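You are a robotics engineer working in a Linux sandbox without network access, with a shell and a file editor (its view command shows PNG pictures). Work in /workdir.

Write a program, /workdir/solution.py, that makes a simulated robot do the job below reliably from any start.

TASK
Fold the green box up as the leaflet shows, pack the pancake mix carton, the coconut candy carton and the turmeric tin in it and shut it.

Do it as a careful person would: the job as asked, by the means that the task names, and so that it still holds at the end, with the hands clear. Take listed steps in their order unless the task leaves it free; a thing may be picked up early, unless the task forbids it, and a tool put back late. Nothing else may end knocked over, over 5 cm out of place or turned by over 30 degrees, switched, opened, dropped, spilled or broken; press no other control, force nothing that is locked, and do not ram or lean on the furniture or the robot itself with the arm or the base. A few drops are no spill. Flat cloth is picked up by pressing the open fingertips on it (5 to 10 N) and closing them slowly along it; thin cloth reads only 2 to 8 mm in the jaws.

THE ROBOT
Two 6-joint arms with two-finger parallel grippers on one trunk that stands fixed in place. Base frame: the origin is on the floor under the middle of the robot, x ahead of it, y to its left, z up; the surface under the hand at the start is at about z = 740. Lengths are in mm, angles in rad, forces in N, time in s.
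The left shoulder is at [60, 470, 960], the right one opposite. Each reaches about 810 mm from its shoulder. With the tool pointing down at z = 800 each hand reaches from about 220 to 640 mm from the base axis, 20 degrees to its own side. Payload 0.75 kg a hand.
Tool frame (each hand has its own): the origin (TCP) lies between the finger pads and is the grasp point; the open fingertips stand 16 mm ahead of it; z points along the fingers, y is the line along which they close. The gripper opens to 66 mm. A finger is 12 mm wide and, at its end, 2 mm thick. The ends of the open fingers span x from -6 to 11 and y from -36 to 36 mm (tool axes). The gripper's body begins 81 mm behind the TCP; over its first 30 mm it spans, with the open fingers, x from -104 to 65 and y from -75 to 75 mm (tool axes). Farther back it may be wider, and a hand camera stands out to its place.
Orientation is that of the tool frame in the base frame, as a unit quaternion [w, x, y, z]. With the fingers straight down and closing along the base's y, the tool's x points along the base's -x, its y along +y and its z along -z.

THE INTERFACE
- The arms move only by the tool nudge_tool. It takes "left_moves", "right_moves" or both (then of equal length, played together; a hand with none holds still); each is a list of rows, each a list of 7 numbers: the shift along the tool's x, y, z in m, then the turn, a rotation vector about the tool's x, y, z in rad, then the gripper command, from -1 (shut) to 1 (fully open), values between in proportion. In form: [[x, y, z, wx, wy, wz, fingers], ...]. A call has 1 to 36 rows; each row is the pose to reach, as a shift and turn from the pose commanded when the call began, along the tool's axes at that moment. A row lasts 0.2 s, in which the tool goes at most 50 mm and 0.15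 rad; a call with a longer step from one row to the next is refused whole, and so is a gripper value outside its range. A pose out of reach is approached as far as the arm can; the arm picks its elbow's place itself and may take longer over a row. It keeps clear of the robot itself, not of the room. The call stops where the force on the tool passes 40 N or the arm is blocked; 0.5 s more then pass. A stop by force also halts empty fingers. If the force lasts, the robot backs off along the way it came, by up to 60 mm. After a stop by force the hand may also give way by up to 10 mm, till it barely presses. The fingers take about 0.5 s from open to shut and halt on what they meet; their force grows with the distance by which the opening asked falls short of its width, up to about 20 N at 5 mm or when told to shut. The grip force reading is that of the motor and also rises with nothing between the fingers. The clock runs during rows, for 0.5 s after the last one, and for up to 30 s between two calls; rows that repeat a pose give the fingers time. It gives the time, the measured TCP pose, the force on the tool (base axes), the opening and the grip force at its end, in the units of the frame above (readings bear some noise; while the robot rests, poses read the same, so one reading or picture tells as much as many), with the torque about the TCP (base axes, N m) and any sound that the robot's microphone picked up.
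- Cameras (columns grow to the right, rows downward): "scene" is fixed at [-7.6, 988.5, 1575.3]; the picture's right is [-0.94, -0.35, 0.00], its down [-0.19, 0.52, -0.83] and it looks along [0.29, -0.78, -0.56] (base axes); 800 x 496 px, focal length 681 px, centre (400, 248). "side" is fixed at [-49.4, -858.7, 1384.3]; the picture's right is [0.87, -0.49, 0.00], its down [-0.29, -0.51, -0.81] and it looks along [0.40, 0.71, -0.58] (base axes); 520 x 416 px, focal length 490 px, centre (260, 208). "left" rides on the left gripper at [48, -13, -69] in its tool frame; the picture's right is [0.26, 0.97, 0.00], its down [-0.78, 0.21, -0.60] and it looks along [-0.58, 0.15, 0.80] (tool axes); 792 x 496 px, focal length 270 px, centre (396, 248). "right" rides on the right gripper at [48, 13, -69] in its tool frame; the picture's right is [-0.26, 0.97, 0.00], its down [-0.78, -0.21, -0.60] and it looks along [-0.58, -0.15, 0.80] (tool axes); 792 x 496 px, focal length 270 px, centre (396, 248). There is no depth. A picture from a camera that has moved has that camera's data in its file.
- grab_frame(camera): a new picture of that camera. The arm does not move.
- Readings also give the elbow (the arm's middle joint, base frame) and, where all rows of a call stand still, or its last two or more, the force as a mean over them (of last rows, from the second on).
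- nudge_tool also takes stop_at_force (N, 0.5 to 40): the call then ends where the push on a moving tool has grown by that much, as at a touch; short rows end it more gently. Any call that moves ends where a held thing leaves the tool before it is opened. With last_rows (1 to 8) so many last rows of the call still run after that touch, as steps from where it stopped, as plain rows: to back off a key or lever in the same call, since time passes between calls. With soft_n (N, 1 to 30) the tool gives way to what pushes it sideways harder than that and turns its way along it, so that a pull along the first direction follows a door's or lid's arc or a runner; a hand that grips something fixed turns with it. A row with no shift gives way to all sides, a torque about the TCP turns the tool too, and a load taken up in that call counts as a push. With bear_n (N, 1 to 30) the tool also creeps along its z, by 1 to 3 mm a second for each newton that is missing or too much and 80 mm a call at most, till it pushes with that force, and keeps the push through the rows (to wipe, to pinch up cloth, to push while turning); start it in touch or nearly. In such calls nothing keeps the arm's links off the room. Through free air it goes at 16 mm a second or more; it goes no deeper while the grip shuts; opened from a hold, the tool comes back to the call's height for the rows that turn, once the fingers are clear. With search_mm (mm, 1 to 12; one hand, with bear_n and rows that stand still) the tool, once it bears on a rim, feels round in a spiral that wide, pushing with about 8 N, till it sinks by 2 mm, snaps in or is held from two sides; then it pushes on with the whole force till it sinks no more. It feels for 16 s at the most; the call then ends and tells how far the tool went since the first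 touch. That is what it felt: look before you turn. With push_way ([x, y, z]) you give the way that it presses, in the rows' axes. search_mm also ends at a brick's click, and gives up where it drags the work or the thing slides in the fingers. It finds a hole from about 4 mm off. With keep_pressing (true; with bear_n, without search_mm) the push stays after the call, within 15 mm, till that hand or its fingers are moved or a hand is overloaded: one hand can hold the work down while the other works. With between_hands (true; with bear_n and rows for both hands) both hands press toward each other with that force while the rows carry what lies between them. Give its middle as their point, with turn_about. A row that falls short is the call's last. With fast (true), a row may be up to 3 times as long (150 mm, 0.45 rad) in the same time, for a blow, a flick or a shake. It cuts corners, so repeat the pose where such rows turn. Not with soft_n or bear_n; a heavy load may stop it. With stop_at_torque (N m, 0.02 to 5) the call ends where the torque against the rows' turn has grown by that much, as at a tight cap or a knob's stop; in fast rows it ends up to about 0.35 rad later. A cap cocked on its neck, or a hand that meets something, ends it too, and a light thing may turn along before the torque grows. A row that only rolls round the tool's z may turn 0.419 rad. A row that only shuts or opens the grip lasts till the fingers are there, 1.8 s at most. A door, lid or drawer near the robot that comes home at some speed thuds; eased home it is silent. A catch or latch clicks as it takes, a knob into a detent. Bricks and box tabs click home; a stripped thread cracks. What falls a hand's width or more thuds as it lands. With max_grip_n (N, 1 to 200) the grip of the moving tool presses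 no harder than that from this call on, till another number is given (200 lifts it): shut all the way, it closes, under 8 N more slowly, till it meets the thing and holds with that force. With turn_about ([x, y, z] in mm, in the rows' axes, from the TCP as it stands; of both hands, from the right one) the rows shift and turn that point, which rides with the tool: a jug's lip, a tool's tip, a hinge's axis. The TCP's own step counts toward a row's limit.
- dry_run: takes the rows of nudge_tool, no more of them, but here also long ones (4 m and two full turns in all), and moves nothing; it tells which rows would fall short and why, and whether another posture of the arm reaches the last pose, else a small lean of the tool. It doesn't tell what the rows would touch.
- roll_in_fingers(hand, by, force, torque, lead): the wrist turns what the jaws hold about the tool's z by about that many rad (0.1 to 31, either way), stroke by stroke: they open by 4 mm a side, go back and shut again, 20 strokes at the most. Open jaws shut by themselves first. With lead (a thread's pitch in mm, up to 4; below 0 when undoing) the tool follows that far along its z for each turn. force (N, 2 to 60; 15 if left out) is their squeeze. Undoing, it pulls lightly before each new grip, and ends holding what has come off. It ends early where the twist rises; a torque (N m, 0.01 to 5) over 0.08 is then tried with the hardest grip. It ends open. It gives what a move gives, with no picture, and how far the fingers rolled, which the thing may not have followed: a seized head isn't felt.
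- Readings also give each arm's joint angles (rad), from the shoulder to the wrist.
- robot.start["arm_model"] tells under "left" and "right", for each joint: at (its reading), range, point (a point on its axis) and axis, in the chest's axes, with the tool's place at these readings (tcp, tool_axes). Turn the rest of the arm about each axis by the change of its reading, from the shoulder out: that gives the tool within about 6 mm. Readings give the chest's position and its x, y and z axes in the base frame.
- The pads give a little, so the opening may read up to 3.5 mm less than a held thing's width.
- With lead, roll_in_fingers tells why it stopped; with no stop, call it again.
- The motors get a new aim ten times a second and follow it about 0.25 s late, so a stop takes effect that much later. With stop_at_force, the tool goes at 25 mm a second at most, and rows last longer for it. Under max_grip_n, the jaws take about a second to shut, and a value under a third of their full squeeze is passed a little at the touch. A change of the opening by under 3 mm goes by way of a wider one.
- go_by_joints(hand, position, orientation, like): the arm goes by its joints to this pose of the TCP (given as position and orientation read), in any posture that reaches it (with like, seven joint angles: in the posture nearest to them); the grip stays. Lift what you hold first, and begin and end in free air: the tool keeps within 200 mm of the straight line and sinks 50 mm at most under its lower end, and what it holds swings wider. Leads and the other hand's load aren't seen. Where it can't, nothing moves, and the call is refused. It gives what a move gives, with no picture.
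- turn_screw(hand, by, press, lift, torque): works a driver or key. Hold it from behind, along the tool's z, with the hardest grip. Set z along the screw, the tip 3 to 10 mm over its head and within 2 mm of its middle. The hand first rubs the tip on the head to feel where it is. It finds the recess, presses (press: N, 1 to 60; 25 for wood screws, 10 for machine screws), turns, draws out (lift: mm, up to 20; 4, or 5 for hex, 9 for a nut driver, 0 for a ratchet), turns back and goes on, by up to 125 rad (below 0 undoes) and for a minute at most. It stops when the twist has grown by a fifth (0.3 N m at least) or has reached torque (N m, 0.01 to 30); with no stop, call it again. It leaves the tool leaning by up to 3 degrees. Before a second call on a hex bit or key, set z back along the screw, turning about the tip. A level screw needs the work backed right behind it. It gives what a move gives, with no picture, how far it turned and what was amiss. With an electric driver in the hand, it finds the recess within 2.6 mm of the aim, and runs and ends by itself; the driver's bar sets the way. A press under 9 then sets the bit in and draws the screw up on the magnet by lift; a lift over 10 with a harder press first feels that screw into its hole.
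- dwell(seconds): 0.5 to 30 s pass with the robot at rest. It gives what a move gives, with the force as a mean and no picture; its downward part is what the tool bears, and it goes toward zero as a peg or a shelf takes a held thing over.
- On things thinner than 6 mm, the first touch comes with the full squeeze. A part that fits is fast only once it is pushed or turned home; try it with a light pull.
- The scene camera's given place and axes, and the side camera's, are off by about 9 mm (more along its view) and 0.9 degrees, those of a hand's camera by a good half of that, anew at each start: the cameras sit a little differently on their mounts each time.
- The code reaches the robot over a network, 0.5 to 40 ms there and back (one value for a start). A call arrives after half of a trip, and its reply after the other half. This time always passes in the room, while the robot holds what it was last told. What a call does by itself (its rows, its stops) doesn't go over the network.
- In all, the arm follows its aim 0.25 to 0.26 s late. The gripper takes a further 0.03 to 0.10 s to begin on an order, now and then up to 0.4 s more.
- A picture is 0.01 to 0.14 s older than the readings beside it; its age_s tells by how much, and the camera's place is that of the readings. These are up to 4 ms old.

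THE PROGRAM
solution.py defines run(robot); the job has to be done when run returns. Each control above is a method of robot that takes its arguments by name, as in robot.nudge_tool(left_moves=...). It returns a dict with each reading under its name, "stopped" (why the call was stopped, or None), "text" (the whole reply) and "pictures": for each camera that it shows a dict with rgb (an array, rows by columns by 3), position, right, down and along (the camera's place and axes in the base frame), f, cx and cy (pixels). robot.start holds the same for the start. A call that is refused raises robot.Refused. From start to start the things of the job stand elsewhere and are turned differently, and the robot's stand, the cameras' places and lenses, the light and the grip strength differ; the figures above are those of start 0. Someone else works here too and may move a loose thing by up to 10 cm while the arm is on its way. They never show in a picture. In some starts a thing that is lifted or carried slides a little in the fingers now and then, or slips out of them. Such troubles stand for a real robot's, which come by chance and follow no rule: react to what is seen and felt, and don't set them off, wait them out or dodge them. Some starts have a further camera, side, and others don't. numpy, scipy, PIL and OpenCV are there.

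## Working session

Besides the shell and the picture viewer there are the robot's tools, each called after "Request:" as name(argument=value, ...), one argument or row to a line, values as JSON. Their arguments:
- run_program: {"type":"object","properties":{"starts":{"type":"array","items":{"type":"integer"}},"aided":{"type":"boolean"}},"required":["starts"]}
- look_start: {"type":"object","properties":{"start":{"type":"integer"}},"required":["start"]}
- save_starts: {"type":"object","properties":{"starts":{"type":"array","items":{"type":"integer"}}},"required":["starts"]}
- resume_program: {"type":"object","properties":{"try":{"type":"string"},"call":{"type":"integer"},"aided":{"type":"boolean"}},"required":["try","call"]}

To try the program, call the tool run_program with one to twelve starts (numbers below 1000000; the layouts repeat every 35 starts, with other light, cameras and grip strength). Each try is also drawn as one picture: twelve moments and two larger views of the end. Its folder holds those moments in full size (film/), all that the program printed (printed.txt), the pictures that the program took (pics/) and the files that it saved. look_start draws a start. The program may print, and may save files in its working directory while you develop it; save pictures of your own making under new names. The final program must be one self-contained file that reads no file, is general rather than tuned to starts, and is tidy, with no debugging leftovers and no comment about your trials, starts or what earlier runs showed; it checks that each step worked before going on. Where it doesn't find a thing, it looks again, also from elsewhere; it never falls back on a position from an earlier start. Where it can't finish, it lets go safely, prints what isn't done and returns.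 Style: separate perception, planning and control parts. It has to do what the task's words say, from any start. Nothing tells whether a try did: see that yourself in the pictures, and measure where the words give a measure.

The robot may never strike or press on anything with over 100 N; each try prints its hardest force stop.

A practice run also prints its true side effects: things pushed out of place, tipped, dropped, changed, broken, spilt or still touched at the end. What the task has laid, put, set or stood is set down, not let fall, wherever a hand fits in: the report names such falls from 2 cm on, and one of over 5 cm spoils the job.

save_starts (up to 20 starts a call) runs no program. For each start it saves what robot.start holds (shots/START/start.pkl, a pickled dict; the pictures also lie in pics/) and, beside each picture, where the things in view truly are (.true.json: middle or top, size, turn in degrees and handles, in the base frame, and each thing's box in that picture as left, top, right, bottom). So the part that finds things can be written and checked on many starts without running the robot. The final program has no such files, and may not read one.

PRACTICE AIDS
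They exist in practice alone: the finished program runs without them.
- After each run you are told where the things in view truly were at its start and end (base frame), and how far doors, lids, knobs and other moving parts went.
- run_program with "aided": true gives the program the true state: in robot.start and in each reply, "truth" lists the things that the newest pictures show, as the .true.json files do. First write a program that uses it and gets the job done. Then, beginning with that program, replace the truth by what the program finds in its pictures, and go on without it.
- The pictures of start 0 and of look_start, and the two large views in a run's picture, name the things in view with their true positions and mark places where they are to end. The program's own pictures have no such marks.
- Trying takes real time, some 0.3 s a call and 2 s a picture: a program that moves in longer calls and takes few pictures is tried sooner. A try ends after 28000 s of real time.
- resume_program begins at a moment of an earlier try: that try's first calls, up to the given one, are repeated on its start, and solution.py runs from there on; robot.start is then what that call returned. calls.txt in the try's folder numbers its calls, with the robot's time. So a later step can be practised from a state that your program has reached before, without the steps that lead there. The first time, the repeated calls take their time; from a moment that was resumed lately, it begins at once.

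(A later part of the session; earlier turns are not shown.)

```bash
cd /workdir; wc -l src/*.py dev/common_dev.py; cat src/a_model.py
```

```text
  293 src/a_model.py
  305 src/b_perception.py
  456 src/c_planning.py
  218 src/d_control.py
  371 src/e_job.py
  109 dev/common_dev.py
 1752 total
"""Fold a mailer box with two arms, pack three goods in it and shut it."""
import re
from functools import cached_property
from itertools import product

import cv2
import numpy as np
from scipy.ndimage import map_coordinates
from scipy.optimize import minimize
from scipy.spatial.distance import cdist
from scipy.spatial.transform import Rotation

# =====================================================================================
# MODELS: rigid motions, the arms and the card. Lengths in mm, angles in rad.
# =====================================================================================

HANDS = ("left", "right")
TABLE_Z = 740.0
X, Y, Z = np.eye(3)
rad = np.radians


class Failed(Exception):
    """A step did not work and could not be put right."""


class Stopped(Failed):
    """The robot ended a move early."""


def unit(v):
    v = np.asarray(v, float)
    return v / np.linalg.norm(v)


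def turn(vector):
    """Rotation matrix of a rotation vector."""
    return cv2.Rodrigues(np.asarray(vector, float))[0]


def turn_vector(matrix):
    return Rotation.from_matrix(matrix).as_rotvec()


def pose(position=(0, 0, 0), rotation=None):
    T = np.eye(4)
    T[:3, 3] = position
    if rotation is not None:
        T[:3, :3] = rotation
    return T


def inverse(T):
    return pose(-T[:3, :3].T @ T[:3, 3], T[:3, :3].T)


def apply(T, points):
    return np.asarray(points, float) @ T[:3, :3].T + T[:3, 3]


def about(point, vector):
    """The motion that turns by a rotation vector about a point."""
    R = turn(vector)
    return pose(np.asarray(point, float) - R @ point, R)


def on_table(x, y, yaw):
    return pose((x, y, TABLE_Z), turn(Z * yaw))


def yaw_of(T):
    return np.arctan2(T[1, 0], T[0, 0])


def wrap(angle):
    return (angle + np.pi) % (2 * np.pi) - np.pi


def blend(A, B, share):
    """The pose that lies this share of the way from A to B."""
    R = A[:3, :3] @ turn(share * turn_vector(A[:3, :3].T @ B[:3, :3]))
    return pose(A[:3, 3] + share * (B[:3, 3] - A[:3, 3]), R)


def apart(A, B):
    """Distance and angle between two poses."""
    cosine = (np.trace(A[:3, :3].T @ B[:3, :3]) - 1) / 2
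    return np.linalg.norm(A[:3, 3] - B[:3, 3]), np.arccos(np.clip(cosine, -1, 1))


def other(hand):
    return "right" if hand == "left" else "left"


class Arm:
    """Kinematics of one arm. Its six joints leave out the reading that never changes."""

    JOINTS = [0, 1, 3, 4, 5, 6]
    ELBOW, FOREARM, HAND = np.array([59.55, 0.0, 300.0]), 300.0, 199.8

    def __init__(self, hand, start):
        model = start["arm_model"][hand]
        self.side = 1.0 if hand == "left" else -1.0
        self.shoulder = np.array(model["point"][1]) + np.round(start["chest position"])
        self.limits = np.array(model["range"])[self.JOINTS]

    def links(self, q):
        """Elbow, wrist, the joints' axes and the tool's pose."""
        R, axes, turned = np.eye(3), [], []
        for angle, axis in zip(q, (-self.side * Z, Y, Y, -self.side * Z, Y, -self.side * Z)):
            axes.append(R @ axis)
            R = R @ turn(axis * angle)
            turned.append(R)
        elbow = self.shoulder + turned[1] @ self.ELBOW
        wrist = elbow + self.FOREARM * turned[2][:, 2]
        return elbow, wrist, np.array(axes), pose(wrist + self.HAND * R[:, 2], R)

    def tool(self, q):
        return self.links(q)[3]

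    def joints(self, T, near=None):
        """Joint angles for a tool pose with the elbow up, or None where there are none."""
        d = T[:3, 3] - self.HAND * T[:3, 2] - self.shoulder
        upper, span = np.linalg.norm(self.ELBOW), np.linalg.norm(d)
        if not 120.0 < span < upper + self.FOREARM - 0.5:
            return None
        offset = np.arctan2(self.ELBOW[0], self.ELBOW[2])
        bend = np.arccos((span**2 - upper**2 - self.FOREARM**2) / (2 * upper * self.FOREARM))
        rise = np.arctan2(self.FOREARM * np.sin(bend), upper + self.FOREARM * np.cos(bend))
        heading = np.arctan2(d[1], d[0])
        shoulder = np.arctan2(np.hypot(d[0], d[1]), d[2]) - rise - offset
        W = (turn(Z * heading) @ turn(Y * (shoulder + bend + offset))).T @ T[:3, :3]
        roll, pitch, spin = (np.arctan2(W[1, 2], W[0, 2]), np.arccos(np.clip(W[2, 2], -1, 1)),
                             np.arctan2(W[2, 1], -W[2, 0]))
        s = -self.side
        options = [np.array([s * heading, shoulder, bend + offset, s * wrap(roll + flip), sign * pitch,
                             s * wrap(spin + flip)]) for flip, sign in ((0, 1), (np.pi, -1))]
        q = options[0] if near is None else min(options, key=lambda o: abs(o[3] - near[3]))
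        return q if np.all((q > self.limits[:, 0] + 0.01) & (q < self.limits[:, 1] - 0.01)) else None

    def levers(self, q, point):
        """How fast a point that rides on the tool moves with each joint, one row a joint."""
        elbow, wrist, axes, _ = self.links(q)
        return np.cross(axes, point - np.array([self.shoulder, self.shoulder, elbow, wrist, wrist, wrist]))

    def weight_torques(self, q):
        """Roughly what the arm's own weight asks of each joint, in N m."""
        elbow, wrist, axes, T = self.links(q)
        masses = ((1, 0.3 * self.shoulder + 0.7 * elbow, 0.79), (3, 0.38 * elbow + 0.62 * wrist, 0.73),
                  (5, apply(T, (-10.0, 0.0, -117.0)), 0.72))
        pivots = (self.shoulder, self.shoulder, elbow, wrist, wrist, wrist)
        torques = np.zeros(6)
        for link, centre, mass in masses:
            for j in range(1, link + 1):
                arm = centre - pivots[j]
                torques[j] += 0.00981 * mass * (axes[j][1] * arm[0] - axes[j][0] * arm[1])
        return torques


class Calibration:
    """How a hand and its camera truly lie, given the arm's joint readings.

    The values are six joint offsets, six sags per N m of weight, and the camera's shift and turn
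    on its mount.
    """

    SPREAD = np.r_[[0.03] * 6, 1e-5, 0.002, 0.004, 0.015, 0.015, 1e-5, [4.0] * 3, [0.008] * 3]

    def __init__(self, arm):
        self.arm = arm
        self.values = np.zeros(18)
        right, along = unit((0.2567 * arm.side, 0.9665, 0.0)), unit((-0.5774, 0.1533 * arm.side, 0.8019))
        down = unit(np.cross(along, right))
        self.mount = pose((47.8, -12.6 * arm.side, -69.4), np.array([np.cross(down, along), down, along]).T)

    def error(self, q):
        return self.values[:6] + self.values[6:12] * self.arm.weight_torques(q)

    def tool(self, q):
        return self.arm.tool(q + self.error(q))

    def camera_in_tool(self):
        return pose(self.mount[:3, 3] + self.values[12:15], turn(self.values[15:]) @ self.mount[:3, :3])

    def joints(self, T, near=None):
        """The readings at which the tool truly has this pose."""
        q = self.arm.joints(T, near)
        return None if q is None else q - self.error(q)


# The blank lies flat in the box's frame: origin under the middle of its floor, y toward the lid.
CARD = 2.9
HALF_WIDTH, HALF_DEPTH, WALL = 91.5, 96.6, 53.0
EAR_HINGE, WING_HINGE = 93.3, 87.0
TOP_HINGE, INNER_HINGE, LID_HINGE, FLAP_HINGE = -149.5, -156.3, 149.6, 332.5


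class Panel:
    """One stiff piece of the blank, with the crease that joins it to its parent."""

    def __init__(self, parent, pivot, outward, outline):
        self.parent = parent
        self.pivot = np.array([*pivot, CARD / 2])
        self.outward = np.array([*outward, 0.0])
        self.axis = np.cross(self.outward, Z)
        corners = np.array(outline, float)
        following = np.roll(corners, -1, axis=0)
        if np.sum(corners[:, 0] * following[:, 1] - corners[:, 1] * following[:, 0]) < 0:
            corners = corners[::-1]
        self.corners = np.c_[corners, np.zeros(len(corners))]
        points, normals = [], []
        for a, b in zip(self.corners, np.roll(self.corners, -1, axis=0)):
            for step in np.arange(3.0, np.linalg.norm(b - a) - 2.9, 5.0):
                points.append(a + step * unit(b - a))
                normals.append(np.cross(unit(b - a), Z))
        self.edge_points, self.edge_normals = np.array(points), np.array(normals)


def make_panels():
    def both(half):
        return half + [(-x, y) for x, y in reversed(half)]

    panels = {
        "floor": Panel(None, (0, 0), (0, 1), both([(HALF_WIDTH, -HALF_DEPTH), (HALF_WIDTH, HALF_DEPTH)])),
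        "front": Panel("floor", (0, -HALF_DEPTH), (0, -1), both([(91.5, -HALF_DEPTH), (91.5, TOP_HINGE)])),
        "top": Panel("front", (0, TOP_HINGE), (0, -1), both([(89.3, TOP_HINGE), (89.3, INNER_HINGE)])),
        "inner": Panel("top", (0, INNER_HINGE), (0, -1), both(
            [(89.2, INNER_HINGE), (86.4, -207.3), (68, -207.3), (66, -210.3), (35, -210.3), (33, -207.3)])),
        "back": Panel("floor", (0, HALF_DEPTH), (0, 1), both([(89.5, HALF_DEPTH), (89.5, LID_HINGE)])),
        "lid": Panel("back", (0, LID_HINGE), (0, 1), both([(WING_HINGE, LID_HINGE), (WING_HINGE, FLAP_HINGE)])),
        "flap": Panel("lid", (0, FLAP_HINGE), (0, 1), both([(82.2, FLAP_HINGE), (70, 377)])),
    }
    for s, name in ((1, "near"), (-1, "far")):
        def mirrored(outline, sy=1):
            return [(s * x, sy * y) for x, y in outline]

        ear = [(94.0, EAR_HINGE), (143, EAR_HINGE), (143, 133.3), (133.6, 152.4), (94.0, 152.4)]
        panels[name + " side"] = Panel("floor", (s * HALF_WIDTH, 0), (s, 0), mirrored(
            [(HALF_WIDTH, -EAR_HINGE), (144.9, -EAR_HINGE), (144.9, EAR_HINGE), (HALF_WIDTH, EAR_HINGE)]))
        panels[name + " front ear"] = Panel(name + " side", (s * 118.7, -EAR_HINGE), (0, -1), mirrored(ear, -1))
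        panels[name + " back ear"] = Panel(name + " side", (s * 118.7, EAR_HINGE), (0, 1), mirrored(ear))
        panels[name + " wing"] = Panel("lid", (s * WING_HINGE, 255.0), (s, 0), mirrored(
            [(WING_HINGE, 153.3), (101, 162), (113.5, 175.7), (121.8, 188.5), (129, 202.5), (129, 308.7),
             (WING_HINGE, 325.8)]))
    return panels


PANELS = make_panels()


class Box:
    """Where the box lies and how far each crease is folded, from 0 when flat."""

    def __init__(self, place, angles=None):
        self.place = place
        self.angles = dict.fromkeys(PANELS, 0.0) | (angles or {})

    def folded(self, angles):
        return Box(self.place, self.angles | angles)

    def frames(self):
        """For each panel, the motion from the flat blank's frame to the room."""
        frames = {}
        for name, panel in PANELS.items():
            before = frames[panel.parent] if panel.parent else self.place
            frames[name] = before @ about(panel.pivot, panel.axis * self.angles[name])
        return frames

    @staticmethod
    def hangs_on(name, crease):
        while name and name != crease:
            name = PANELS[name].parent
        return name is not None



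class Good:
    """A thing to pack: its size, its colour, and its place in the box, where its length lies along y."""

    def __init__(self, size, kind, berth, round_=False):
        self.size, self.kind, self.round = np.array(size, float), kind, round_
        self.berth = pose((*berth, CARD), turn(Z * np.pi / 2))
        if round_:
            around = np.linspace(0, 2 * np.pi, 24, endpoint=False)
            outline = np.c_[np.cos(around), np.sin(around)]
        else:
            outline = np.array([(1, 1), (-1, 1), (-1, -1), (1, -1)])
        self.foot = np.c_[outline * self.size[:2] / 2, np.zeros(len(outline))]


GOODS = {"pancake mix carton": Good((130, 55, 24), "white", (35, 0)),
         "coconut candy carton": Good((100, 45, 20), "pink", (-39, -28)),
         "turmeric tin": Good((54, 54, 22), "orange", (-36, 58), True)}
```

```bash
cd /workdir; cat src/b_perception.py
```

```text
# =====================================================================================
# PERCEPTION
# =====================================================================================

CELL = 4.0
GRID = np.stack(np.meshgrid(np.arange(120, 1000, CELL), np.arange(-700, 700, CELL), indexing="ij"), axis=-1)


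def ramp(values, low, high):
    return np.clip((values - low) / (high - low), 0, 1)


class View:
    """One picture. A hand's picture knows the joint readings that it was taken at."""

    def __init__(self, picture, calibration=None, q=None):
        self.calibration, self.q = calibration, q
        self.f, self.centre = picture["f"], np.array([picture["cx"], picture["cy"]]) - 0.5
        self.given = pose(picture["position"], np.array([picture[k] for k in ("right", "down", "along")]).T)
        self.rgb = np.asarray(picture["rgb"])
        smooth = cv2.GaussianBlur(self.rgb.astype(np.float32), (0, 0), 0.7) + 3
        self.red = smooth[..., 0]
        self.bright = smooth.max(axis=2)
        self.greenness = np.log(smooth[..., 1] / smooth[..., 0])
        self.yellowness = np.log(smooth[..., 1] / smooth[..., 2])
        self.slack = np.zeros(6)
        self.update()

    def update(self):
        """Work the camera's pose out anew from the calibration and this picture's own slack."""
        if self.calibration:
            q = self.q + self.calibration.error(self.q) + self.slack
            self.camera = self.calibration.arm.tool(q) @ self.calibration.camera_in_tool()
        else:
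            self.camera = pose(self.given[:3, 3] + self.slack[:3], turn(self.slack[3:]) @ self.given[:3, :3])

    def slack_spread(self):
        return np.array([.002, .002, .003, .004, .004, .005]) if self.calibration else np.r_[[8.0] * 3, [0.012] * 3]

    def slack_twists(self):
        """How each slack value moves the camera, as rows of a turn and a shift of the origin."""
        if not self.calibration:
            return np.array([np.r_[0, 0, 0, e] for e in np.eye(3)]
                            + [np.r_[e, np.cross(self.camera[:3, 3], e)] for e in np.eye(3)])
        arm = self.calibration.arm
        elbow, wrist, axes, _ = arm.links(self.q + self.calibration.error(self.q))
        return np.c_[axes, np.cross([arm.shoulder, arm.shoulder, elbow, wrist, wrist, wrist], axes)]

    def calibration_twists(self):
        joints = self.slack_twists()
        axes = self.calibration.tool(self.q)[:3, :3].T
        return np.vstack([joints, joints * self.calibration.arm.weight_torques(self.q)[:, None],
                          np.c_[np.zeros((3, 3)), axes], np.c_[axes, np.cross(self.camera[:3, 3], axes)]])

    def local(self, points):
        return (np.asarray(points, float) - self.camera[:3, 3]) @ self.camera[:3, :3]

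    def project(self, points):
        p = self.local(points)
        return self.centre + self.f * p[..., :2] / np.maximum(p[..., 2:], 5.0)

    def on_plane(self, pixels, z):
        rays = np.c_[(np.asarray(pixels, float) - self.centre) / self.f, np.ones(len(pixels))] @ self.camera[:3, :3].T
        return self.camera[:3, 3] + rays * ((z - self.camera[2, 3]) / np.minimum(rays[:, 2:], -1e-3))

    @staticmethod
    def sample(image, pixels):
        return map_coordinates(image, [pixels[..., 1], pixels[..., 0]], order=1, cval=np.nan)

    def fill(self, mask, corners, value=1):
        """Draw a flat polygon into a mask, cut off where it passes behind the camera."""
        p, kept = self.local(corners), []
        for a, b in zip(p, np.roll(p, -1, axis=0)):
            if a[2] > 10:
                kept.append(a)
            if (a[2] > 10) != (b[2] > 10):
                kept.append(a + (b - a) * (10 - a[2]) / (b[2] - a[2]))
        if len(kept) > 2:
            kept = np.array(kept)
            pixels = self.centre + self.f * kept[:, :2] / kept[:, 2:]
            cv2.fillPoly(mask, [np.round(pixels * 8).astype(np.int32)], value, shift=3)

    @cached_property
    def kinds(self):
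        """How much each pixel looks like each thing, from 0 to 1, with colours judged against the table's."""
        green, yellow, lit = self.greenness, self.yellowness, ramp(self.bright, 45, 70)
        plain = (yellow > 0.3) & (np.abs(green + 0.2) < 0.22) & (lit > 0.9)
        usual = [np.median(image[plain]) if plain.any() else value for image, value in ((green, -0.17), (yellow, 0.8))]
        plain &= (np.abs(green - usual[0]) < 0.08) & (np.abs(yellow / usual[1] - 1) < 0.4)

        def around(image):
            small = cv2.resize(image.astype(np.float32), None, fx=0.125, fy=0.125, interpolation=cv2.INTER_AREA)
            return cv2.resize(cv2.GaussianBlur(small, (0, 0), 6), image.shape[::-1])

        table = [(around(image * plain) + 0.02 * value) / (around(plain) + 0.02) for image, value in zip((green, yellow), usual)]
        hue, depth = green - table[0], yellow / table[1]
        odd = ramp(np.hypot(hue / 0.045, (depth - 1) / 0.35), 0.7, 1.4)
        pale, reddish = ramp(depth, 0.55, 0.35), ramp(green, -0.13, -0.2)
        kinds = {"card": ramp(green, 0.08, 0.2) * ramp(self.bright, 25, 45),
                 "table": (1 - odd) * lit,
                 "white": pale * (1 - reddish) * ramp(green, 0.1, 0.04) * ramp(self.bright / np.median(self.bright[plain]) if plain.any() else lit, 0.45, 0.7),
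                 "pink": ramp(depth, 0.45, 0.3) * reddish * lit,
                 "orange": odd * ramp(depth, 0.3, 0.45) * ramp(hue, 0.03, 0.0) * lit}
        return {kind: mask.astype(np.float32) for kind, mask in kinds.items()}

    def from_above(self, kind, height=0.0):
        """A kind's mask as it would lie on the grid, were all that is seen so high above the table."""
        points = np.dstack([GRID, np.full(GRID.shape[:2], TABLE_Z + height)])
        pixels = np.where(self.local(points)[..., 2:] > 40, self.project(points), -9).astype(np.float32)
        return cv2.remap(self.kinds[kind], pixels, None, cv2.INTER_LINEAR)

    def silhouette(self, box):
        mask = np.zeros(self.red.shape, np.uint8)
        for name, frame in box.frames().items():
            self.fill(mask, apply(frame, PANELS[name].corners + Z * CARD / 2))
        return mask


def find_edges(view, box, reach):
    """Match the box's outline with steps from green to table within reach pixels of it.

    Gives the outline's points, their panels, the normals in the picture and the offsets along them.
    """
    names = list(PANELS)
    frames = box.frames()
    low = np.vstack([apply(frames[n], PANELS[n].edge_points) for n in names])
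    normal = np.vstack([PANELS[n].edge_normals @ frames[n][:3, :3].T for n in names])
    up = np.vstack([np.tile(frames[n][:3, 2], (len(PANELS[n].edge_points), 1)) for n in names])
    owner = np.concatenate([[i] * len(PANELS[n].edge_points) for i, n in enumerate(names)])
    along = view.project(low + np.cross(up, normal)) - view.project(low)
    across = np.c_[along[:, 1], -along[:, 0]] / (np.linalg.norm(along, axis=1, keepdims=True) + 1e-9)
    across *= np.sign(np.sum(across * (view.project(low + normal) - view.project(low)), axis=1))[:, None]
    outer = np.sum(across * (view.project(low + CARD * up) - view.project(low)), axis=1) > 0
    points = low + CARD * up * outer[:, None]
    pixels = view.project(points)
    covered = view.silhouette(box).astype(np.float32)
    keep = (view.local(points)[:, 2] > 40) & (view.sample(covered, pixels + 2.5 * across) < 0.3)
    keep &= view.sample(covered, pixels + 5 * across) < 0.3
    points, owner, across, pixels = points[keep], owner[keep], across[keep], pixels[keep]
    steps = np.arange(-reach - 3, reach + 3.01, 0.5)
    line = pixels[:, None] + steps[None, :, None] * across[:, None]
    red, green, yellow = (view.sample(image, line) for image in (view.red, view.greenness, view.yellowness))
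    fitting = (green[:, :-12] > 0.15) & (green[:, 12:] < 0.05) & (yellow[:, 12:] > 0.2)
    rise = np.nan_to_num(np.where(fitting, red[:, 7:-5] - red[:, 5:-7], 0))
    best = np.clip((rise * (1 - 0.4 * np.abs(steps[6:-6]) / reach)).argmax(axis=1), 1, rise.shape[1] - 2)
    a, b, c = (rise[np.arange(len(best)), best + k] for k in (-1, 0, 1))
    found = (a > 0) & (c > 0) & (b > 5)
    offset = steps[6:-6][best] + np.clip(0.25 * (a - c) / np.minimum(a - 2 * b + c, -1e-6), -0.5, 0.5)
    return points[found], owner[found], across[found], offset[found]


def fit_box(views, guess, creases=None, shift=5.0, reaches=(12, 8, 5, 3, 3), calibrations=()):
    """Fit the box's place, the given creases (name: spread) and calibrations to the pictures.

    Gives the box, the number of outline points that agree, and how uncertain each crease stays.
    """
    creases = creases or {}
    first_own = 3 + len(creases)
    first_slack = first_own + 18 * len(calibrations)
    spread = np.concatenate([[shift, shift, shift / 150], list(creases.values())]
                            + [c.SPREAD for c in calibrations] + [v.slack_spread() for v in views])
    x = np.concatenate([np.zeros(first_own)] + [c.values for c in calibrations] + [v.slack for v in views])
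    moved = np.array([[Box.hangs_on(name, crease) for crease in creases] for name in PANELS], bool)
    box = guess
    for reach in reaches:
        frames, rows, offsets = box.frames(), [], []
        own = [np.r_[0, 0, 0, X], np.r_[0, 0, 0, Y], np.r_[Z, np.cross(box.place[:3, 3], Z)]]
        for name in creases:
            axis = frames[name][:3, :3] @ PANELS[name].axis
            own.append(np.r_[axis, np.cross(apply(frames[name], PANELS[name].pivot), axis)])
        for i, view in enumerate(views):
            view.update()
            points, owner, across, offset = find_edges(view, box, reach)
            p = view.local(points)
            pull = (np.c_[across, -np.sum(across * p[:, :2], axis=1) / p[:, 2]] * view.f / p[:, 2:]) @ view.camera[:3, :3].T
            wrench = np.c_[np.cross(points, pull), pull]
            J = np.zeros((len(points), len(x)))
            J[:, :first_own] = wrench @ np.array(own).T
            J[:, 3:first_own] *= moved[owner]
            if view.calibration in calibrations:
                k = first_own + 18 * calibrations.index(view.calibration)
                J[:, k:k + 18] = -wrench @ view.calibration_twists().T
            J[:, first_slack + 6 * i:first_slack + 6 * i + 6] = -wrench @ view.slack_twists().T
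            rows.append(J)
            offsets.append(offset)
        J, offset = np.vstack(rows), np.concatenate(offsets)
        step = np.zeros(len(x))
        for scale in np.array([0.5, 0.3, 0.2, 0.15]) * reach:
            weight = 1 / (1 + ((offset - J @ step) / scale) ** 2) / max(1.5, scale) ** 2
            information = J.T @ (J * weight[:, None]) + np.diag(spread**-2.0)
            step = np.linalg.solve(information, J.T @ (weight * offset) - x / spread**2)
        x = x + step
        place = on_table(*(guess.place[:2, 3] + x[:2]), yaw_of(guess.place) + x[2])
        box = Box(place, guess.angles | {n: guess.angles[n] + x[3 + k] for k, n in enumerate(creases)})
        for k, calibration in enumerate(calibrations):
            calibration.values = x[first_own + 18 * k:first_own + 18 * k + 18]
        for i, view in enumerate(views):
            view.slack = x[first_slack + 6 * i:first_slack + 6 * i + 6]
            view.update()
    doubt = np.sqrt(np.diag(np.linalg.inv(information)))
    agreeing = int(np.sum(np.abs(offset - J @ step) < 1.0))
    return box, agreeing, dict(zip(["x", "y", "yaw", *creases], doubt))



def stencil(outlines, yaw, reach):
    """Flat outlines, turned about their origin, on a patch of the grid that reaches so far to each side."""
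    half = int(reach / CELL)
    patch = np.zeros((2 * half + 1,) * 2, np.uint8)
    for outline in outlines:
        cells = (np.asarray(outline, float)[:, :2] @ turn(Z * yaw)[:2, :2].T / CELL + half)[:, ::-1]
        cv2.fillPoly(patch, [np.round(cells * 8).astype(np.int32)], 1, shift=3)
    return patch.astype(np.float32)


def rectangle(x0, x1, y0, y1):
    return [(x0, y0), (x1, y0), (x1, y1), (x0, y1)]


def best_match(layers, yaws, reach):
    """Where some outlines, each laid on its own map, cover the most. Gives the mean cover and the place."""
    best = (-np.inf, None)
    for yaw in yaws:
        score = 0
        for outlines, image in layers:
            patch = stencil(outlines, yaw, reach)
            score = score + cv2.filter2D(image, -1, patch / patch.sum(), borderType=cv2.BORDER_CONSTANT)
        cell = np.unravel_index(score.argmax(), score.shape)
        if score[cell] > best[0]:
            best = (score[cell], on_table(*GRID[cell], yaw))
    return best


def overview(views, kind, height=0.0):
    """On the grid, the share of a kind among all that the pictures show there."""
    seen = sum(view.from_above(k, height) for view in views for k in view.kinds)
    return sum(view.from_above(kind, height) for view in views) / (seen + 0.3)


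def find_blank(views):
    """The flat blank's rough place, or None."""
    outlines = [panel.corners for panel in PANELS.values()]
    layers = [(outlines, overview(views, "card") - overview(views, "table"))]
    _, place = best_match(layers, rad(np.arange(104, 257, 8)), 390)
    cover, place = best_match(layers, yaw_of(place) + rad(np.arange(-6, 7, 1.5)), 390)
    return place if cover > 0.4 else None


def find_table_edge(views):
    """How near to the robot the table is seen to come."""
    share = overview(views, "table")[:, np.abs(GRID[0, :, 1]) < 550]
    enough = np.percentile(share, 75, axis=1) > 0.5
    return GRID[np.argmax(np.convolve(enough, np.ones(5))[4:] == 5), 0, 0]


def find_leaflet(views):
    """The middle of the leaflet's foot, with x pointing away from the robot, or None."""
    white, table = overview(views, "white"), overview(views, "table")
    layers = [([rectangle(0, 20, -210, 210)], white - table), ([rectangle(-20, 0, -210, 210)], table - white),
              ([rectangle(-4, 12, s * 214, s * 250) for s in (1, -1)], table - white)]
    cover, place = best_match(layers, rad(np.arange(-45, 46, 3)), 260)
    return place if cover > 1.2 else None


def find_good(views, name, near=None):
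    """A good's rough place on the table, anywhere or within 160 mm of a place, and how well it shows."""
    good = GOODS[name]
    height = 0.8 * good.size[2]
    own, table = overview(views, good.kind, height), overview(views, "table", height)
    if near is not None:
        own = own * (np.linalg.norm(GRID - near[:2, 3], axis=2) < 160 + good.size[0] / 2)
    x, y = good.size[:2] / 2 + 10
    rim = [rectangle(s * x, s * (x + 14), -y, y) for s in (1, -1)] + [rectangle(-x, x, s * y, s * (y + 14)) for s in (1, -1)]
    layers = [([good.foot], 2 * own - table), (rim, 0.7 * table - 1.5 * own)]
    return best_match(layers, [0.0] if good.round else rad(np.arange(0, 180, 7.5)), 100)


def fit_good(views, name, guess, height=0.0):
    """A good's place from its outline in the pictures, and how sharply that outline shows, from 0 to 1."""
    good = GOODS[name]
    corners = np.vstack([good.foot + Z * height, good.foot + Z * (height + good.size[2])])

    def contrast(values, spread):
        place, steps = on_table(*values[:2], values[2] / 40), []
        for view in views:
            points = apply(place, corners)
            if view.local(points)[:, 2].min() < 30:
                continue
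            hull = cv2.convexHull(view.project(points).astype(np.float32))[:, 0]
            sides = np.roll(hull, -1, axis=0) - hull
            share = np.linspace(0.05, 0.95, 2 if good.round else 10)[:, None, None]
            outward = spread * view.f / np.linalg.norm(view.local(place[:3, 3])) * sides[:, ::-1] * (1, -1)
            outward /= np.linalg.norm(sides, axis=1, keepdims=True) + 1e-6
            step = sum(s * view.sample(view.kinds[good.kind], hull + share * sides - s * k * outward)
                       for s in (1, -1) for k in (0.33, 0.67, 1)) / 3
            steps.append(np.average(np.nan_to_num(step).mean(axis=0), weights=np.linalg.norm(sides, axis=1)))
        return -np.sum(np.square(np.maximum(steps, 0)))

    values = np.array([*guess[:2, 3], 40 * yaw_of(guess)])
    for spread in (16, 7, 3):
        simplex = values + np.vstack([np.zeros(3), spread * 0.7 * np.eye(3)])
        result = minimize(contrast, values, (spread,), "Nelder-Mead", options={"initial_simplex": simplex, "xatol": 0.2, "fatol": 1e-3})
        values = result.x
    return pose(Z * height) @ on_table(*values[:2], values[2] / 40), np.sqrt(-result.fun / len(views))
```

```bash
cd /workdir; cat src/d_control.py; cat dev/common_dev.py; cat tools/build.sh
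```

```text
# =====================================================================================
# CONTROL: the two hands
# =====================================================================================

class Hand:
    """One arm's state: what it was told, what it reads, and how far its joints trail."""

    STIFFNESS = np.array([230.0, 230.0, 230.0, 115.0, 115.0, 60.0]) * 1000

    def __init__(self, name, start):
        self.name = name
        self.arm = Arm(name, start)
        self.calibration = Calibration(self.arm)
        self.read(start)
        self.told = self.aim = self.q = np.array(start["arm_model"][name]["at"])[Arm.JOINTS]
        self.way = np.zeros(6)
        self.strain = np.zeros(6)
        self.grip = 66.0
        self.trail = {1: np.array([-.003, -.009, -.007, -.005, -.002, -.005]),
                      -1: np.array([.003, .0048, .003, .005, .007, .005])}

    def read(self, reply):
        q = np.array(reply[self.name + "_joint angles"])[Arm.JOINTS]
        tcp = self.arm.tool(q)[:3, 3]
        J = self.arm.levers(q, tcp)
        self.q = q + J @ np.linalg.solve(J.T @ J + 1e5 * np.eye(3), reply[self.name + "_position"] - tcp)
        self.force = np.array(reply[self.name + "_wrist_force"])
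        self.moment = np.array(reply[self.name + "_moment"])
        self.width = reply[self.name + "_grip_width"]

    @property
    def pose(self):
        """Where the tool truly is."""
        return self.calibration.tool(self.q)

    @property
    def goal(self):
        """Where the tool was last sent."""
        return self.calibration.tool(self.aim)

    def restart_from(self, way):
        """Let the next path begin at a way point, so that the joints take up their friction as from there."""
        self.aim = self.calibration.joints(way.T, self.aim)

    def strain_for(self, q, way):
        """How far beyond their places the joints have to be told, to exert a way point's force."""
        return self.arm.levers(q, apply(self.arm.tool(q), way.at)) @ way.push / self.STIFFNESS

    def trail_scale(self, q, way):
        """A shoulder that lifts trails in proportion to the weight that it bears."""
        scale = np.ones(6)
        if way[1] < 0:
            scale[1] = max(self.arm.weight_torques(q)[1], 2.0)
        return scale

    def expected_trail(self, q, way):
        return np.where(way > 0, self.trail[1], np.where(way < 0, self.trail[-1], 0)) * self.trail_scale(q, way)

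    def learn_trail(self, joints):
        """Take in how far the given joints trail after a move through free air."""
        seen = (self.q - self.told) / self.trail_scale(self.q, self.way)
        for j in np.flatnonzero(joints):
            self.trail[self.way[j]][j] += 0.35 * (seen[j] - self.trail[self.way[j]][j])


class Hands:
    """Moves the hands along paths of true poses, making up for the joints' friction."""

    def __init__(self, robot):
        self.robot = robot
        self.hand = {name: Hand(name, robot.start) for name in HANDS}
        self.heard = ""
        self.carrying = False

    def __getitem__(self, name):
        return self.hand[name]

    def look(self, camera):
        picture = self.robot.grab_frame(camera=camera)["pictures"][camera]
        if camera in HANDS:
            return View(picture, self[camera].calibration, self[camera].q)
        return View(picture)

    def move(self, paths, step=25.0, free=True, **options):
        """Play paths (hand: list of poses or way points) together, way point by way point."""
        paths = {h: [w if isinstance(w, Way) else Way(w) for w in path] for h, path in paths.items()}
        count = max(len(path) for path in paths.values())
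        now = {h: (self[h].goal, self[h].aim, self[h].grip, self[h].strain) for h in paths}
        rows = {h: [] for h in paths}
        for k in range(count):
            targets = {h: path[min(k, len(path) - 1)] for h, path in paths.items()}
            gaps = np.array([apart(now[h][0], targets[h].T) for h in paths])
            pieces = int(max(gaps[:, 0].max() / step, gaps[:, 1].max() / min(0.1, step / 120))) + 1
            for h, way in targets.items():
                start, q, grip_was, strain_was = now[h]
                grip = grip_was if way.grip is None else way.grip
                for share in np.arange(1, pieces + 1) / pieces:
                    q = self[h].calibration.joints(blend(start, way.T, share), q)
                    if q is None:
                        raise Failed(f"the {h} hand cannot reach {np.round(way.T[:3, 3])}")
                    strain = strain_was + (self[h].strain_for(q, way) - strain_was) * share
                    rows[h].append((q, grip_was + (grip - grip_was) * share, strain))
                now[h] = (way.T, q, grip, strain)
        return self.play(rows, free, **options)

    def balls(self, name):
        return arm_balls(self[name].arm, self[name].q, self[name].grip)

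    def go(self, name, way, obstacles):
        """Go to a way point through free air, around some balls and the other arm."""
        hand = self[name]
        way = way if isinstance(way, Way) else Way(way)
        grip = hand.grip if way.grip is None else way.grip
        q = hand.calibration.joints(way.T)
        if q is None:
            raise Failed(f"the {name} hand cannot reach {np.round(way.T[:3, 3])}")
        path, least = plan_route(hand.arm, hand.aim, q, max(grip, hand.grip),
                                 np.vstack([obstacles, self.balls(other(name))]))
        if least < 4:
            raise Failed(f"the {name} hand has no free way to {np.round(way.T[:3, 3])}")
        return self.play({name: [(q, grip, np.zeros(6)) for q in path]})

    def set_grip(self, name, widths, force):
        """Move the fingers alone, one opening a row, with no more than some force."""
        return self.send({name: [(self[name].told, width) for width in widths]}, max_grip_n=force)

    def play(self, rows, free=True, slew=1.0, **options):
        """Send rows of joint angles, openings and strains, each joint told ahead by what it will trail."""
        orders, travel = {}, {}
        for h, path in rows.items():
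            hand = self[h]
            orders[h], travel[h], loose, mark = [], np.zeros(6), hand.told - hand.strain, hand.aim.copy()
            lead = loose - hand.aim
            for q, grip, strain in path:
                change = q - mark
                moves = np.abs(change) > np.where(change * hand.way > 0, 0.0, 0.0015)
                way = np.where(moves, np.sign(change), hand.way)
                travel[h] = np.where(way == hand.way, travel[h], 0) + np.abs(change) * moves
                loose = np.where(moves, q - hand.expected_trail(q, way), loose)
                mark, hand.way = np.where(moves, q, mark), way
                lead = lead + np.clip(loose - q - lead, -slew, slew)
                orders[h].append((q + lead + strain, grip))
            hand.aim, hand.strain = path[-1][0], path[-1][2]
        reply = self.send(orders, **options)
        if free and not reply["stopped"]:
            for h in rows:
                if not self[h].strain.any():
                    self[h].learn_trail((travel[h] > 0.03) & (self[h].way != 0))
        return reply

    def send(self, orders, **options):
        """Turn orders into the robot's rows, in as many calls as it takes."""
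        names = list(orders)
        last = {h: self[h].told for h in names}
        steps = []
        for k in range(len(orders[names[0]])):
            gaps = np.array([apart(self[h].arm.tool(last[h]), self[h].arm.tool(orders[h][k][0])) for h in names])
            pieces = int(max(gaps[:, 0].max() / 46, gaps[:, 1].max() / 0.135)) + 1
            for i in range(1, pieces + 1):
                steps.append({h: (last[h] + (orders[h][k][0] - last[h]) * i / pieces, orders[h][k][1]) for h in names})
            last = {h: orders[h][k][0] for h in names}
        while steps:
            batch, moves = steps[:36], {}
            for h in batch[0]:
                back = inverse(self[h].arm.tool(self[h].told))
                shifts = [(back @ self[h].arm.tool(s[h][0]), s[h][1]) for s in batch]
                moves[h + "_moves"] = [[*map(float, D[:3, 3] / 1000), *map(float, turn_vector(D[:3, :3])),
                                        float(np.clip(grip / 33 - 1, -1, 1))] for D, grip in shifts]
                self[h].told, self[h].grip = batch[-1][h]
            reply = self.robot.nudge_tool(**moves, **options)
            self.take(reply)
            why = reply["stopped"] or ("a pose was out of reach" if "out of reach" in reply["text"] else "")
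            if why:
                print("stopped:", why, [self[h].force for h in HANDS])  # DEBUG
                holding = {h: (self[h].told, self[h].grip) for h in HANDS}
                for hand in self.hand.values():
                    hand.told = hand.q
                if "held thing left" in why and not self.carrying:
                    done = int(re.search(r"row (\d+)", why)[1]) if "row" in why else len(batch)
                    rest = [holding | step for step in steps[min(done, len(steps) - 1):]]
                    return self.send({h: [step[h] for step in rest] for h in HANDS}, **options)
                for hand in self.hand.values():
                    hand.aim, hand.way, hand.strain = hand.q, np.zeros(6), np.zeros(6)
                raise Stopped(why)
            steps = steps[36:]
        return reply

    def dwell(self, seconds):
        self.take(self.robot.dwell(seconds=seconds))

    def take(self, reply):
        self.reply = reply
        for hand in self.hand.values():
            hand.read(reply)
        for line in reply["text"].split("\n"):
            if "sound" in line or "click" in line or "heard" in line:
                self.heard += line + "\n"
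                print("HEARD", line)  # DEBUG

    def settle(self, *names, within=0.8):
        """Take out what is left between goal and reading, in free air."""
        for _ in range(3):
            orders = {}
            for h in names:
                hand = self[h]
                distance, angle = apart(hand.pose, hand.goal)
                if distance > within or angle > 0.015:
                    miss = hand.aim - hand.q
                    moves = np.abs(miss) > np.array([.001, .001, .0015, .004, .003, .008])
                    way = np.where(moves, np.sign(miss), hand.way)
                    told = np.where(way == hand.way, hand.told + miss * moves,
                                    hand.aim - 0.9 * hand.expected_trail(hand.aim, way))
                    hand.way = way
                    orders[h] = [(told, hand.grip)]
            if not orders:
                return
            self.send(orders)

import pickle, os
def frame(z, x):
    z=unit(z); x=unit(np.array(x,float)-z*(np.array(x)@z))
    return np.array([x,np.cross(z,x),z]).T
def tips(p,R,lat=0.0):
    return pose(np.asarray(p,float)-R@np.array([5.0,lat,16.0]),R)
DOWN=frame([0,0,-1],[-1,0,0])
def truth_box(reply):
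    T={t['name']:t for t in reply['truth']}; b=T['green box']
    return on_table(*b['centre'][:2],rad(b['yaw']))
def angles(reply):
    return {t['name'][10:]:t['now'] for t in reply.get('truth',[]) if 'now' in t and abs(t['now'])>.5}
def dev_calibrate(H,box):
    views=[]
    c=box.place[:3,3]
    for h,sg in (('left',1),('right',-1)):
        H.move({other(h):[pose([300,-sg*400,980],DOWN)]},step=40)
        for (dx,dy,z,tx,ty,yaw) in [(-30,120,900,0,-.3,0),(-60,60,830,.3,-.5,1.2),(-10,130,820,-.1,-.2,-1.2),(-100,20,850,.5,-.6,0),(0,170,810,.3,0,0.3),(-70,80,880,-.1,-.6,-.7),(-40,100,810,.5,-.7,.8)]:
            R=frame([tx,ty*sg,-1],[-np.cos(yaw),np.sin(yaw)*sg,0])
            T=pose([c[0]+dx,c[1]+(dy if sg>0 else -dy-130),z],R)
            if H[h].calibration.joints(T) is None: print('skip'); continue
            H.move({h:[T,T]},step=40); views.append(H.look(h))
            print(h,'err',np.round(H[h].pose[:3,3]-T[:3,3],1))
    H.move({'right':[pose([300,-400,980],DOWN)]},step=40)
    box,n,doubt=fit_box(views,box,shift=10,reaches=(30,20,12,8,5,3,3),calibrations=[H[h].calibration for h in HANDS])
    print('box',np.round(box.place[:2,3],1),np.degrees(yaw_of(box.place)),n,doubt)
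    for h in HANDS: v=H[h].calibration.values; print(h,np.round(np.degrees(v[:12]),2),np.round(v[12:15],1),np.round(np.degrees(v[15:]),2))
    return box,views
def save_state(H,box,name):
    pickle.dump((H.hand,box),open('/workdir/tmp/state_%s.pkl'%name,'wb')) if False else None
    pickle.dump(dict(hands={h:{k:v for k,v in vars(H[h]).items() if k not in('arm','calibration')}|dict(values=H[h].calibration.values) for h in HANDS},place=box.place,angles=box.angles),open('/workdir/tmp/state_%s.pkl'%name,'wb'))
def load_state(robot,name):
    s0=pickle.load(open('/workdir/shots/0/start.pkl','rb'))
    st=robot.start
    class R0: start=s0
    H=Hands(R0); H.robot=robot
    d=pickle.load(open('/workdir/tmp/state_%s.pkl'%name,'rb'))
    for h in HANDS:
        v=dict(d['hands'][h]); H[h].calibration.values=v.pop('values'); vars(H[h]).update(v)
    return H,Box(d['place'],d['angles'])

def show(H,tag,cam='scene'):
    r=H.robot.grab_frame(camera=cam)
    T={t['name']:t for t in r.get('truth',[])}
    b=T.get('green box',{})
    print(tag,b.get('centre'),b.get('yaw'),b.get('tilt'),angles(r),'| F',H['left'].force,H['right'].force)
def tip_of(H,h,box):
    return np.round(apply(inverse(box.place)@H[h].pose,[5,0,16]),1)
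def bt(box,p,z,x,lat=0.0):
    "tip pose given in box frame"
    return box.place@tips(p,frame(z,x),lat)
def stiffness(H):
    "regress joint torque on lag"
    rows=[]
    for h,told,q,F,M,way in H.log:
        a=H[h].arm; _,_,axes,T=a.links(q)
        rows.append((told-q, -(a.levers(q,T[:3,3])@F/1000+axes@M), a.weight_torques(q)))
    d,t,g=map(np.array,zip(*rows))
    K=[]
    for j in range(6):
        A=np.c_[d[:,j],g[:,j]]; c=np.linalg.lstsq(A,t[:,j],rcond=None)[0]; K.append(c[0])
        print('joint',j,np.round(c,2),'rms',np.round(np.std(t[:,j]-A@c),3),'of',np.round(np.std(t[:,j]),3))
    return np.array(K)
def _key(r): return '/workdir/tmp/st/%.2f_%.1f_%.1f.pkl'%(r['t'],r['left_position'][0],r['right_position'][1])
_send=Hands.send
def _saving_send(self,*a,**k):
    return _save(self,_send(self,*a,**k))
def _save(self,r):
    if os.environ.get('MOCK'): return r
    pickle.dump({h:{k:v for k,v in vars(self[h]).items() if k not in('arm','calibration')}|dict(values=self[h].calibration.values) for h in HANDS}|dict(reply={k:v for k,v in r.items() if k!='pictures'}),open(_key(r),'wb'))
    return r
Hands.send=_saving_send
def resume(robot,fallback='cal12'):
    H,box=load_state(robot,fallback)
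    import glob
    num=lambda f:np.array(os.path.basename(f)[:-4].split('_'),float)
    fs=[f for f in glob.glob('/workdir/tmp/st/*.pkl') if np.all(abs(num(f)-num(_key(robot.start)))<(3,4,4))]
    ds=[pickle.load(open(f,'rb')) for f in sorted(fs,key=os.path.getmtime,reverse=True)]
    far=lambda d:sum(np.abs(np.array(d['reply'][h+'_position'])-robot.start[h+'_position']).max()+.2*abs(d['reply'][h+'_grip_width']-robot.start[h+'_grip_width']) for h in HANDS)+abs(d['reply']['t']-robot.start['t'])
    if not ds: raise SystemExit('RESYNC!! '+_key(robot.start))
    d=min(ds,key=far); print('resumed at',_key(robot.start)[16:],'off %.2f'%far(d))
    for h in HANDS:
        v=dict(d[h]); H[h].calibration.values=v.pop('values'); vars(H[h]).update(v)
    H.reply=robot.start
    return H,None
TN={'near side':'right side','far side':'left side','near wing':'right lid wing','far wing':'left lid wing','flap':'lid flap','inner':'inner wall','top':'wall top','front':'front wall','back':'back wall','lid':'lid',
 'near front ear':'right front ear','far front ear':'left front ear','near back ear':'right back ear','far back ear':'left back ear'}
_known={}
def true_box(H,look=False):
    r=H.robot.grab_frame(camera='scene') if look else H.reply
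    for t in r['truth']: _known[t['name']]=t
    b=_known['green box']
    return Box(on_table(*b['centre'][:2],rad(b['yaw'])),{n:rad(_known['green box '+t]['now']) for n,t in TN.items() if 'green box '+t in _known})


def dev_locate(self,*a,**k):
    self.box=true_box(self.hands,True)
    self.places={n:pose((*_known[n]['centre'][:2],_known[n]['foot_top_z'][0]),turn(Z*rad(_known[n]['yaw']))) for n in GOODS if n in _known}
Job.locate=dev_locate
def dev_report(self,t,h,S):
    H=self.hands; hand=H[h]; b=true_box(H); a=b.angles[S.name]; S2=S.on(b); p=S2.place(hand.pose,1,hand.width)
    sh=apply(inverse(S.frame)@S2.frame,[0,0,0])
    print(t,'tip',np.round(p,1),'r,u %.1f %.1f'%(p@(np.cos(a),np.sin(a)),p@(-np.sin(a),np.cos(a))),'F',np.round(S.across(hand.force)),'ang %.1f'%np.degrees(a),np.round(sh[:2]))
Job.report=dev_report
def job(robot):
    H,box=resume(robot)
    J=Job.__new__(Job); J.hands=H; J.arms={h:H[h].arm for h in HANDS}; J.fixed=np.zeros((0,4)); J.packed=[]; J.locate(); return J
def state(J): print('STATE',np.round(J.box.place[:2,3]),round(np.degrees(yaw_of(J.box.place))),{n:round(np.degrees(a)) for n,a in J.box.angles.items() if abs(a)>.03})
#!/bin/bash
# build.sh [extra files]: concatenates src into solution.py
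cd /workdir; cat src/[a-z]_*.py "$@" > solution.py
```

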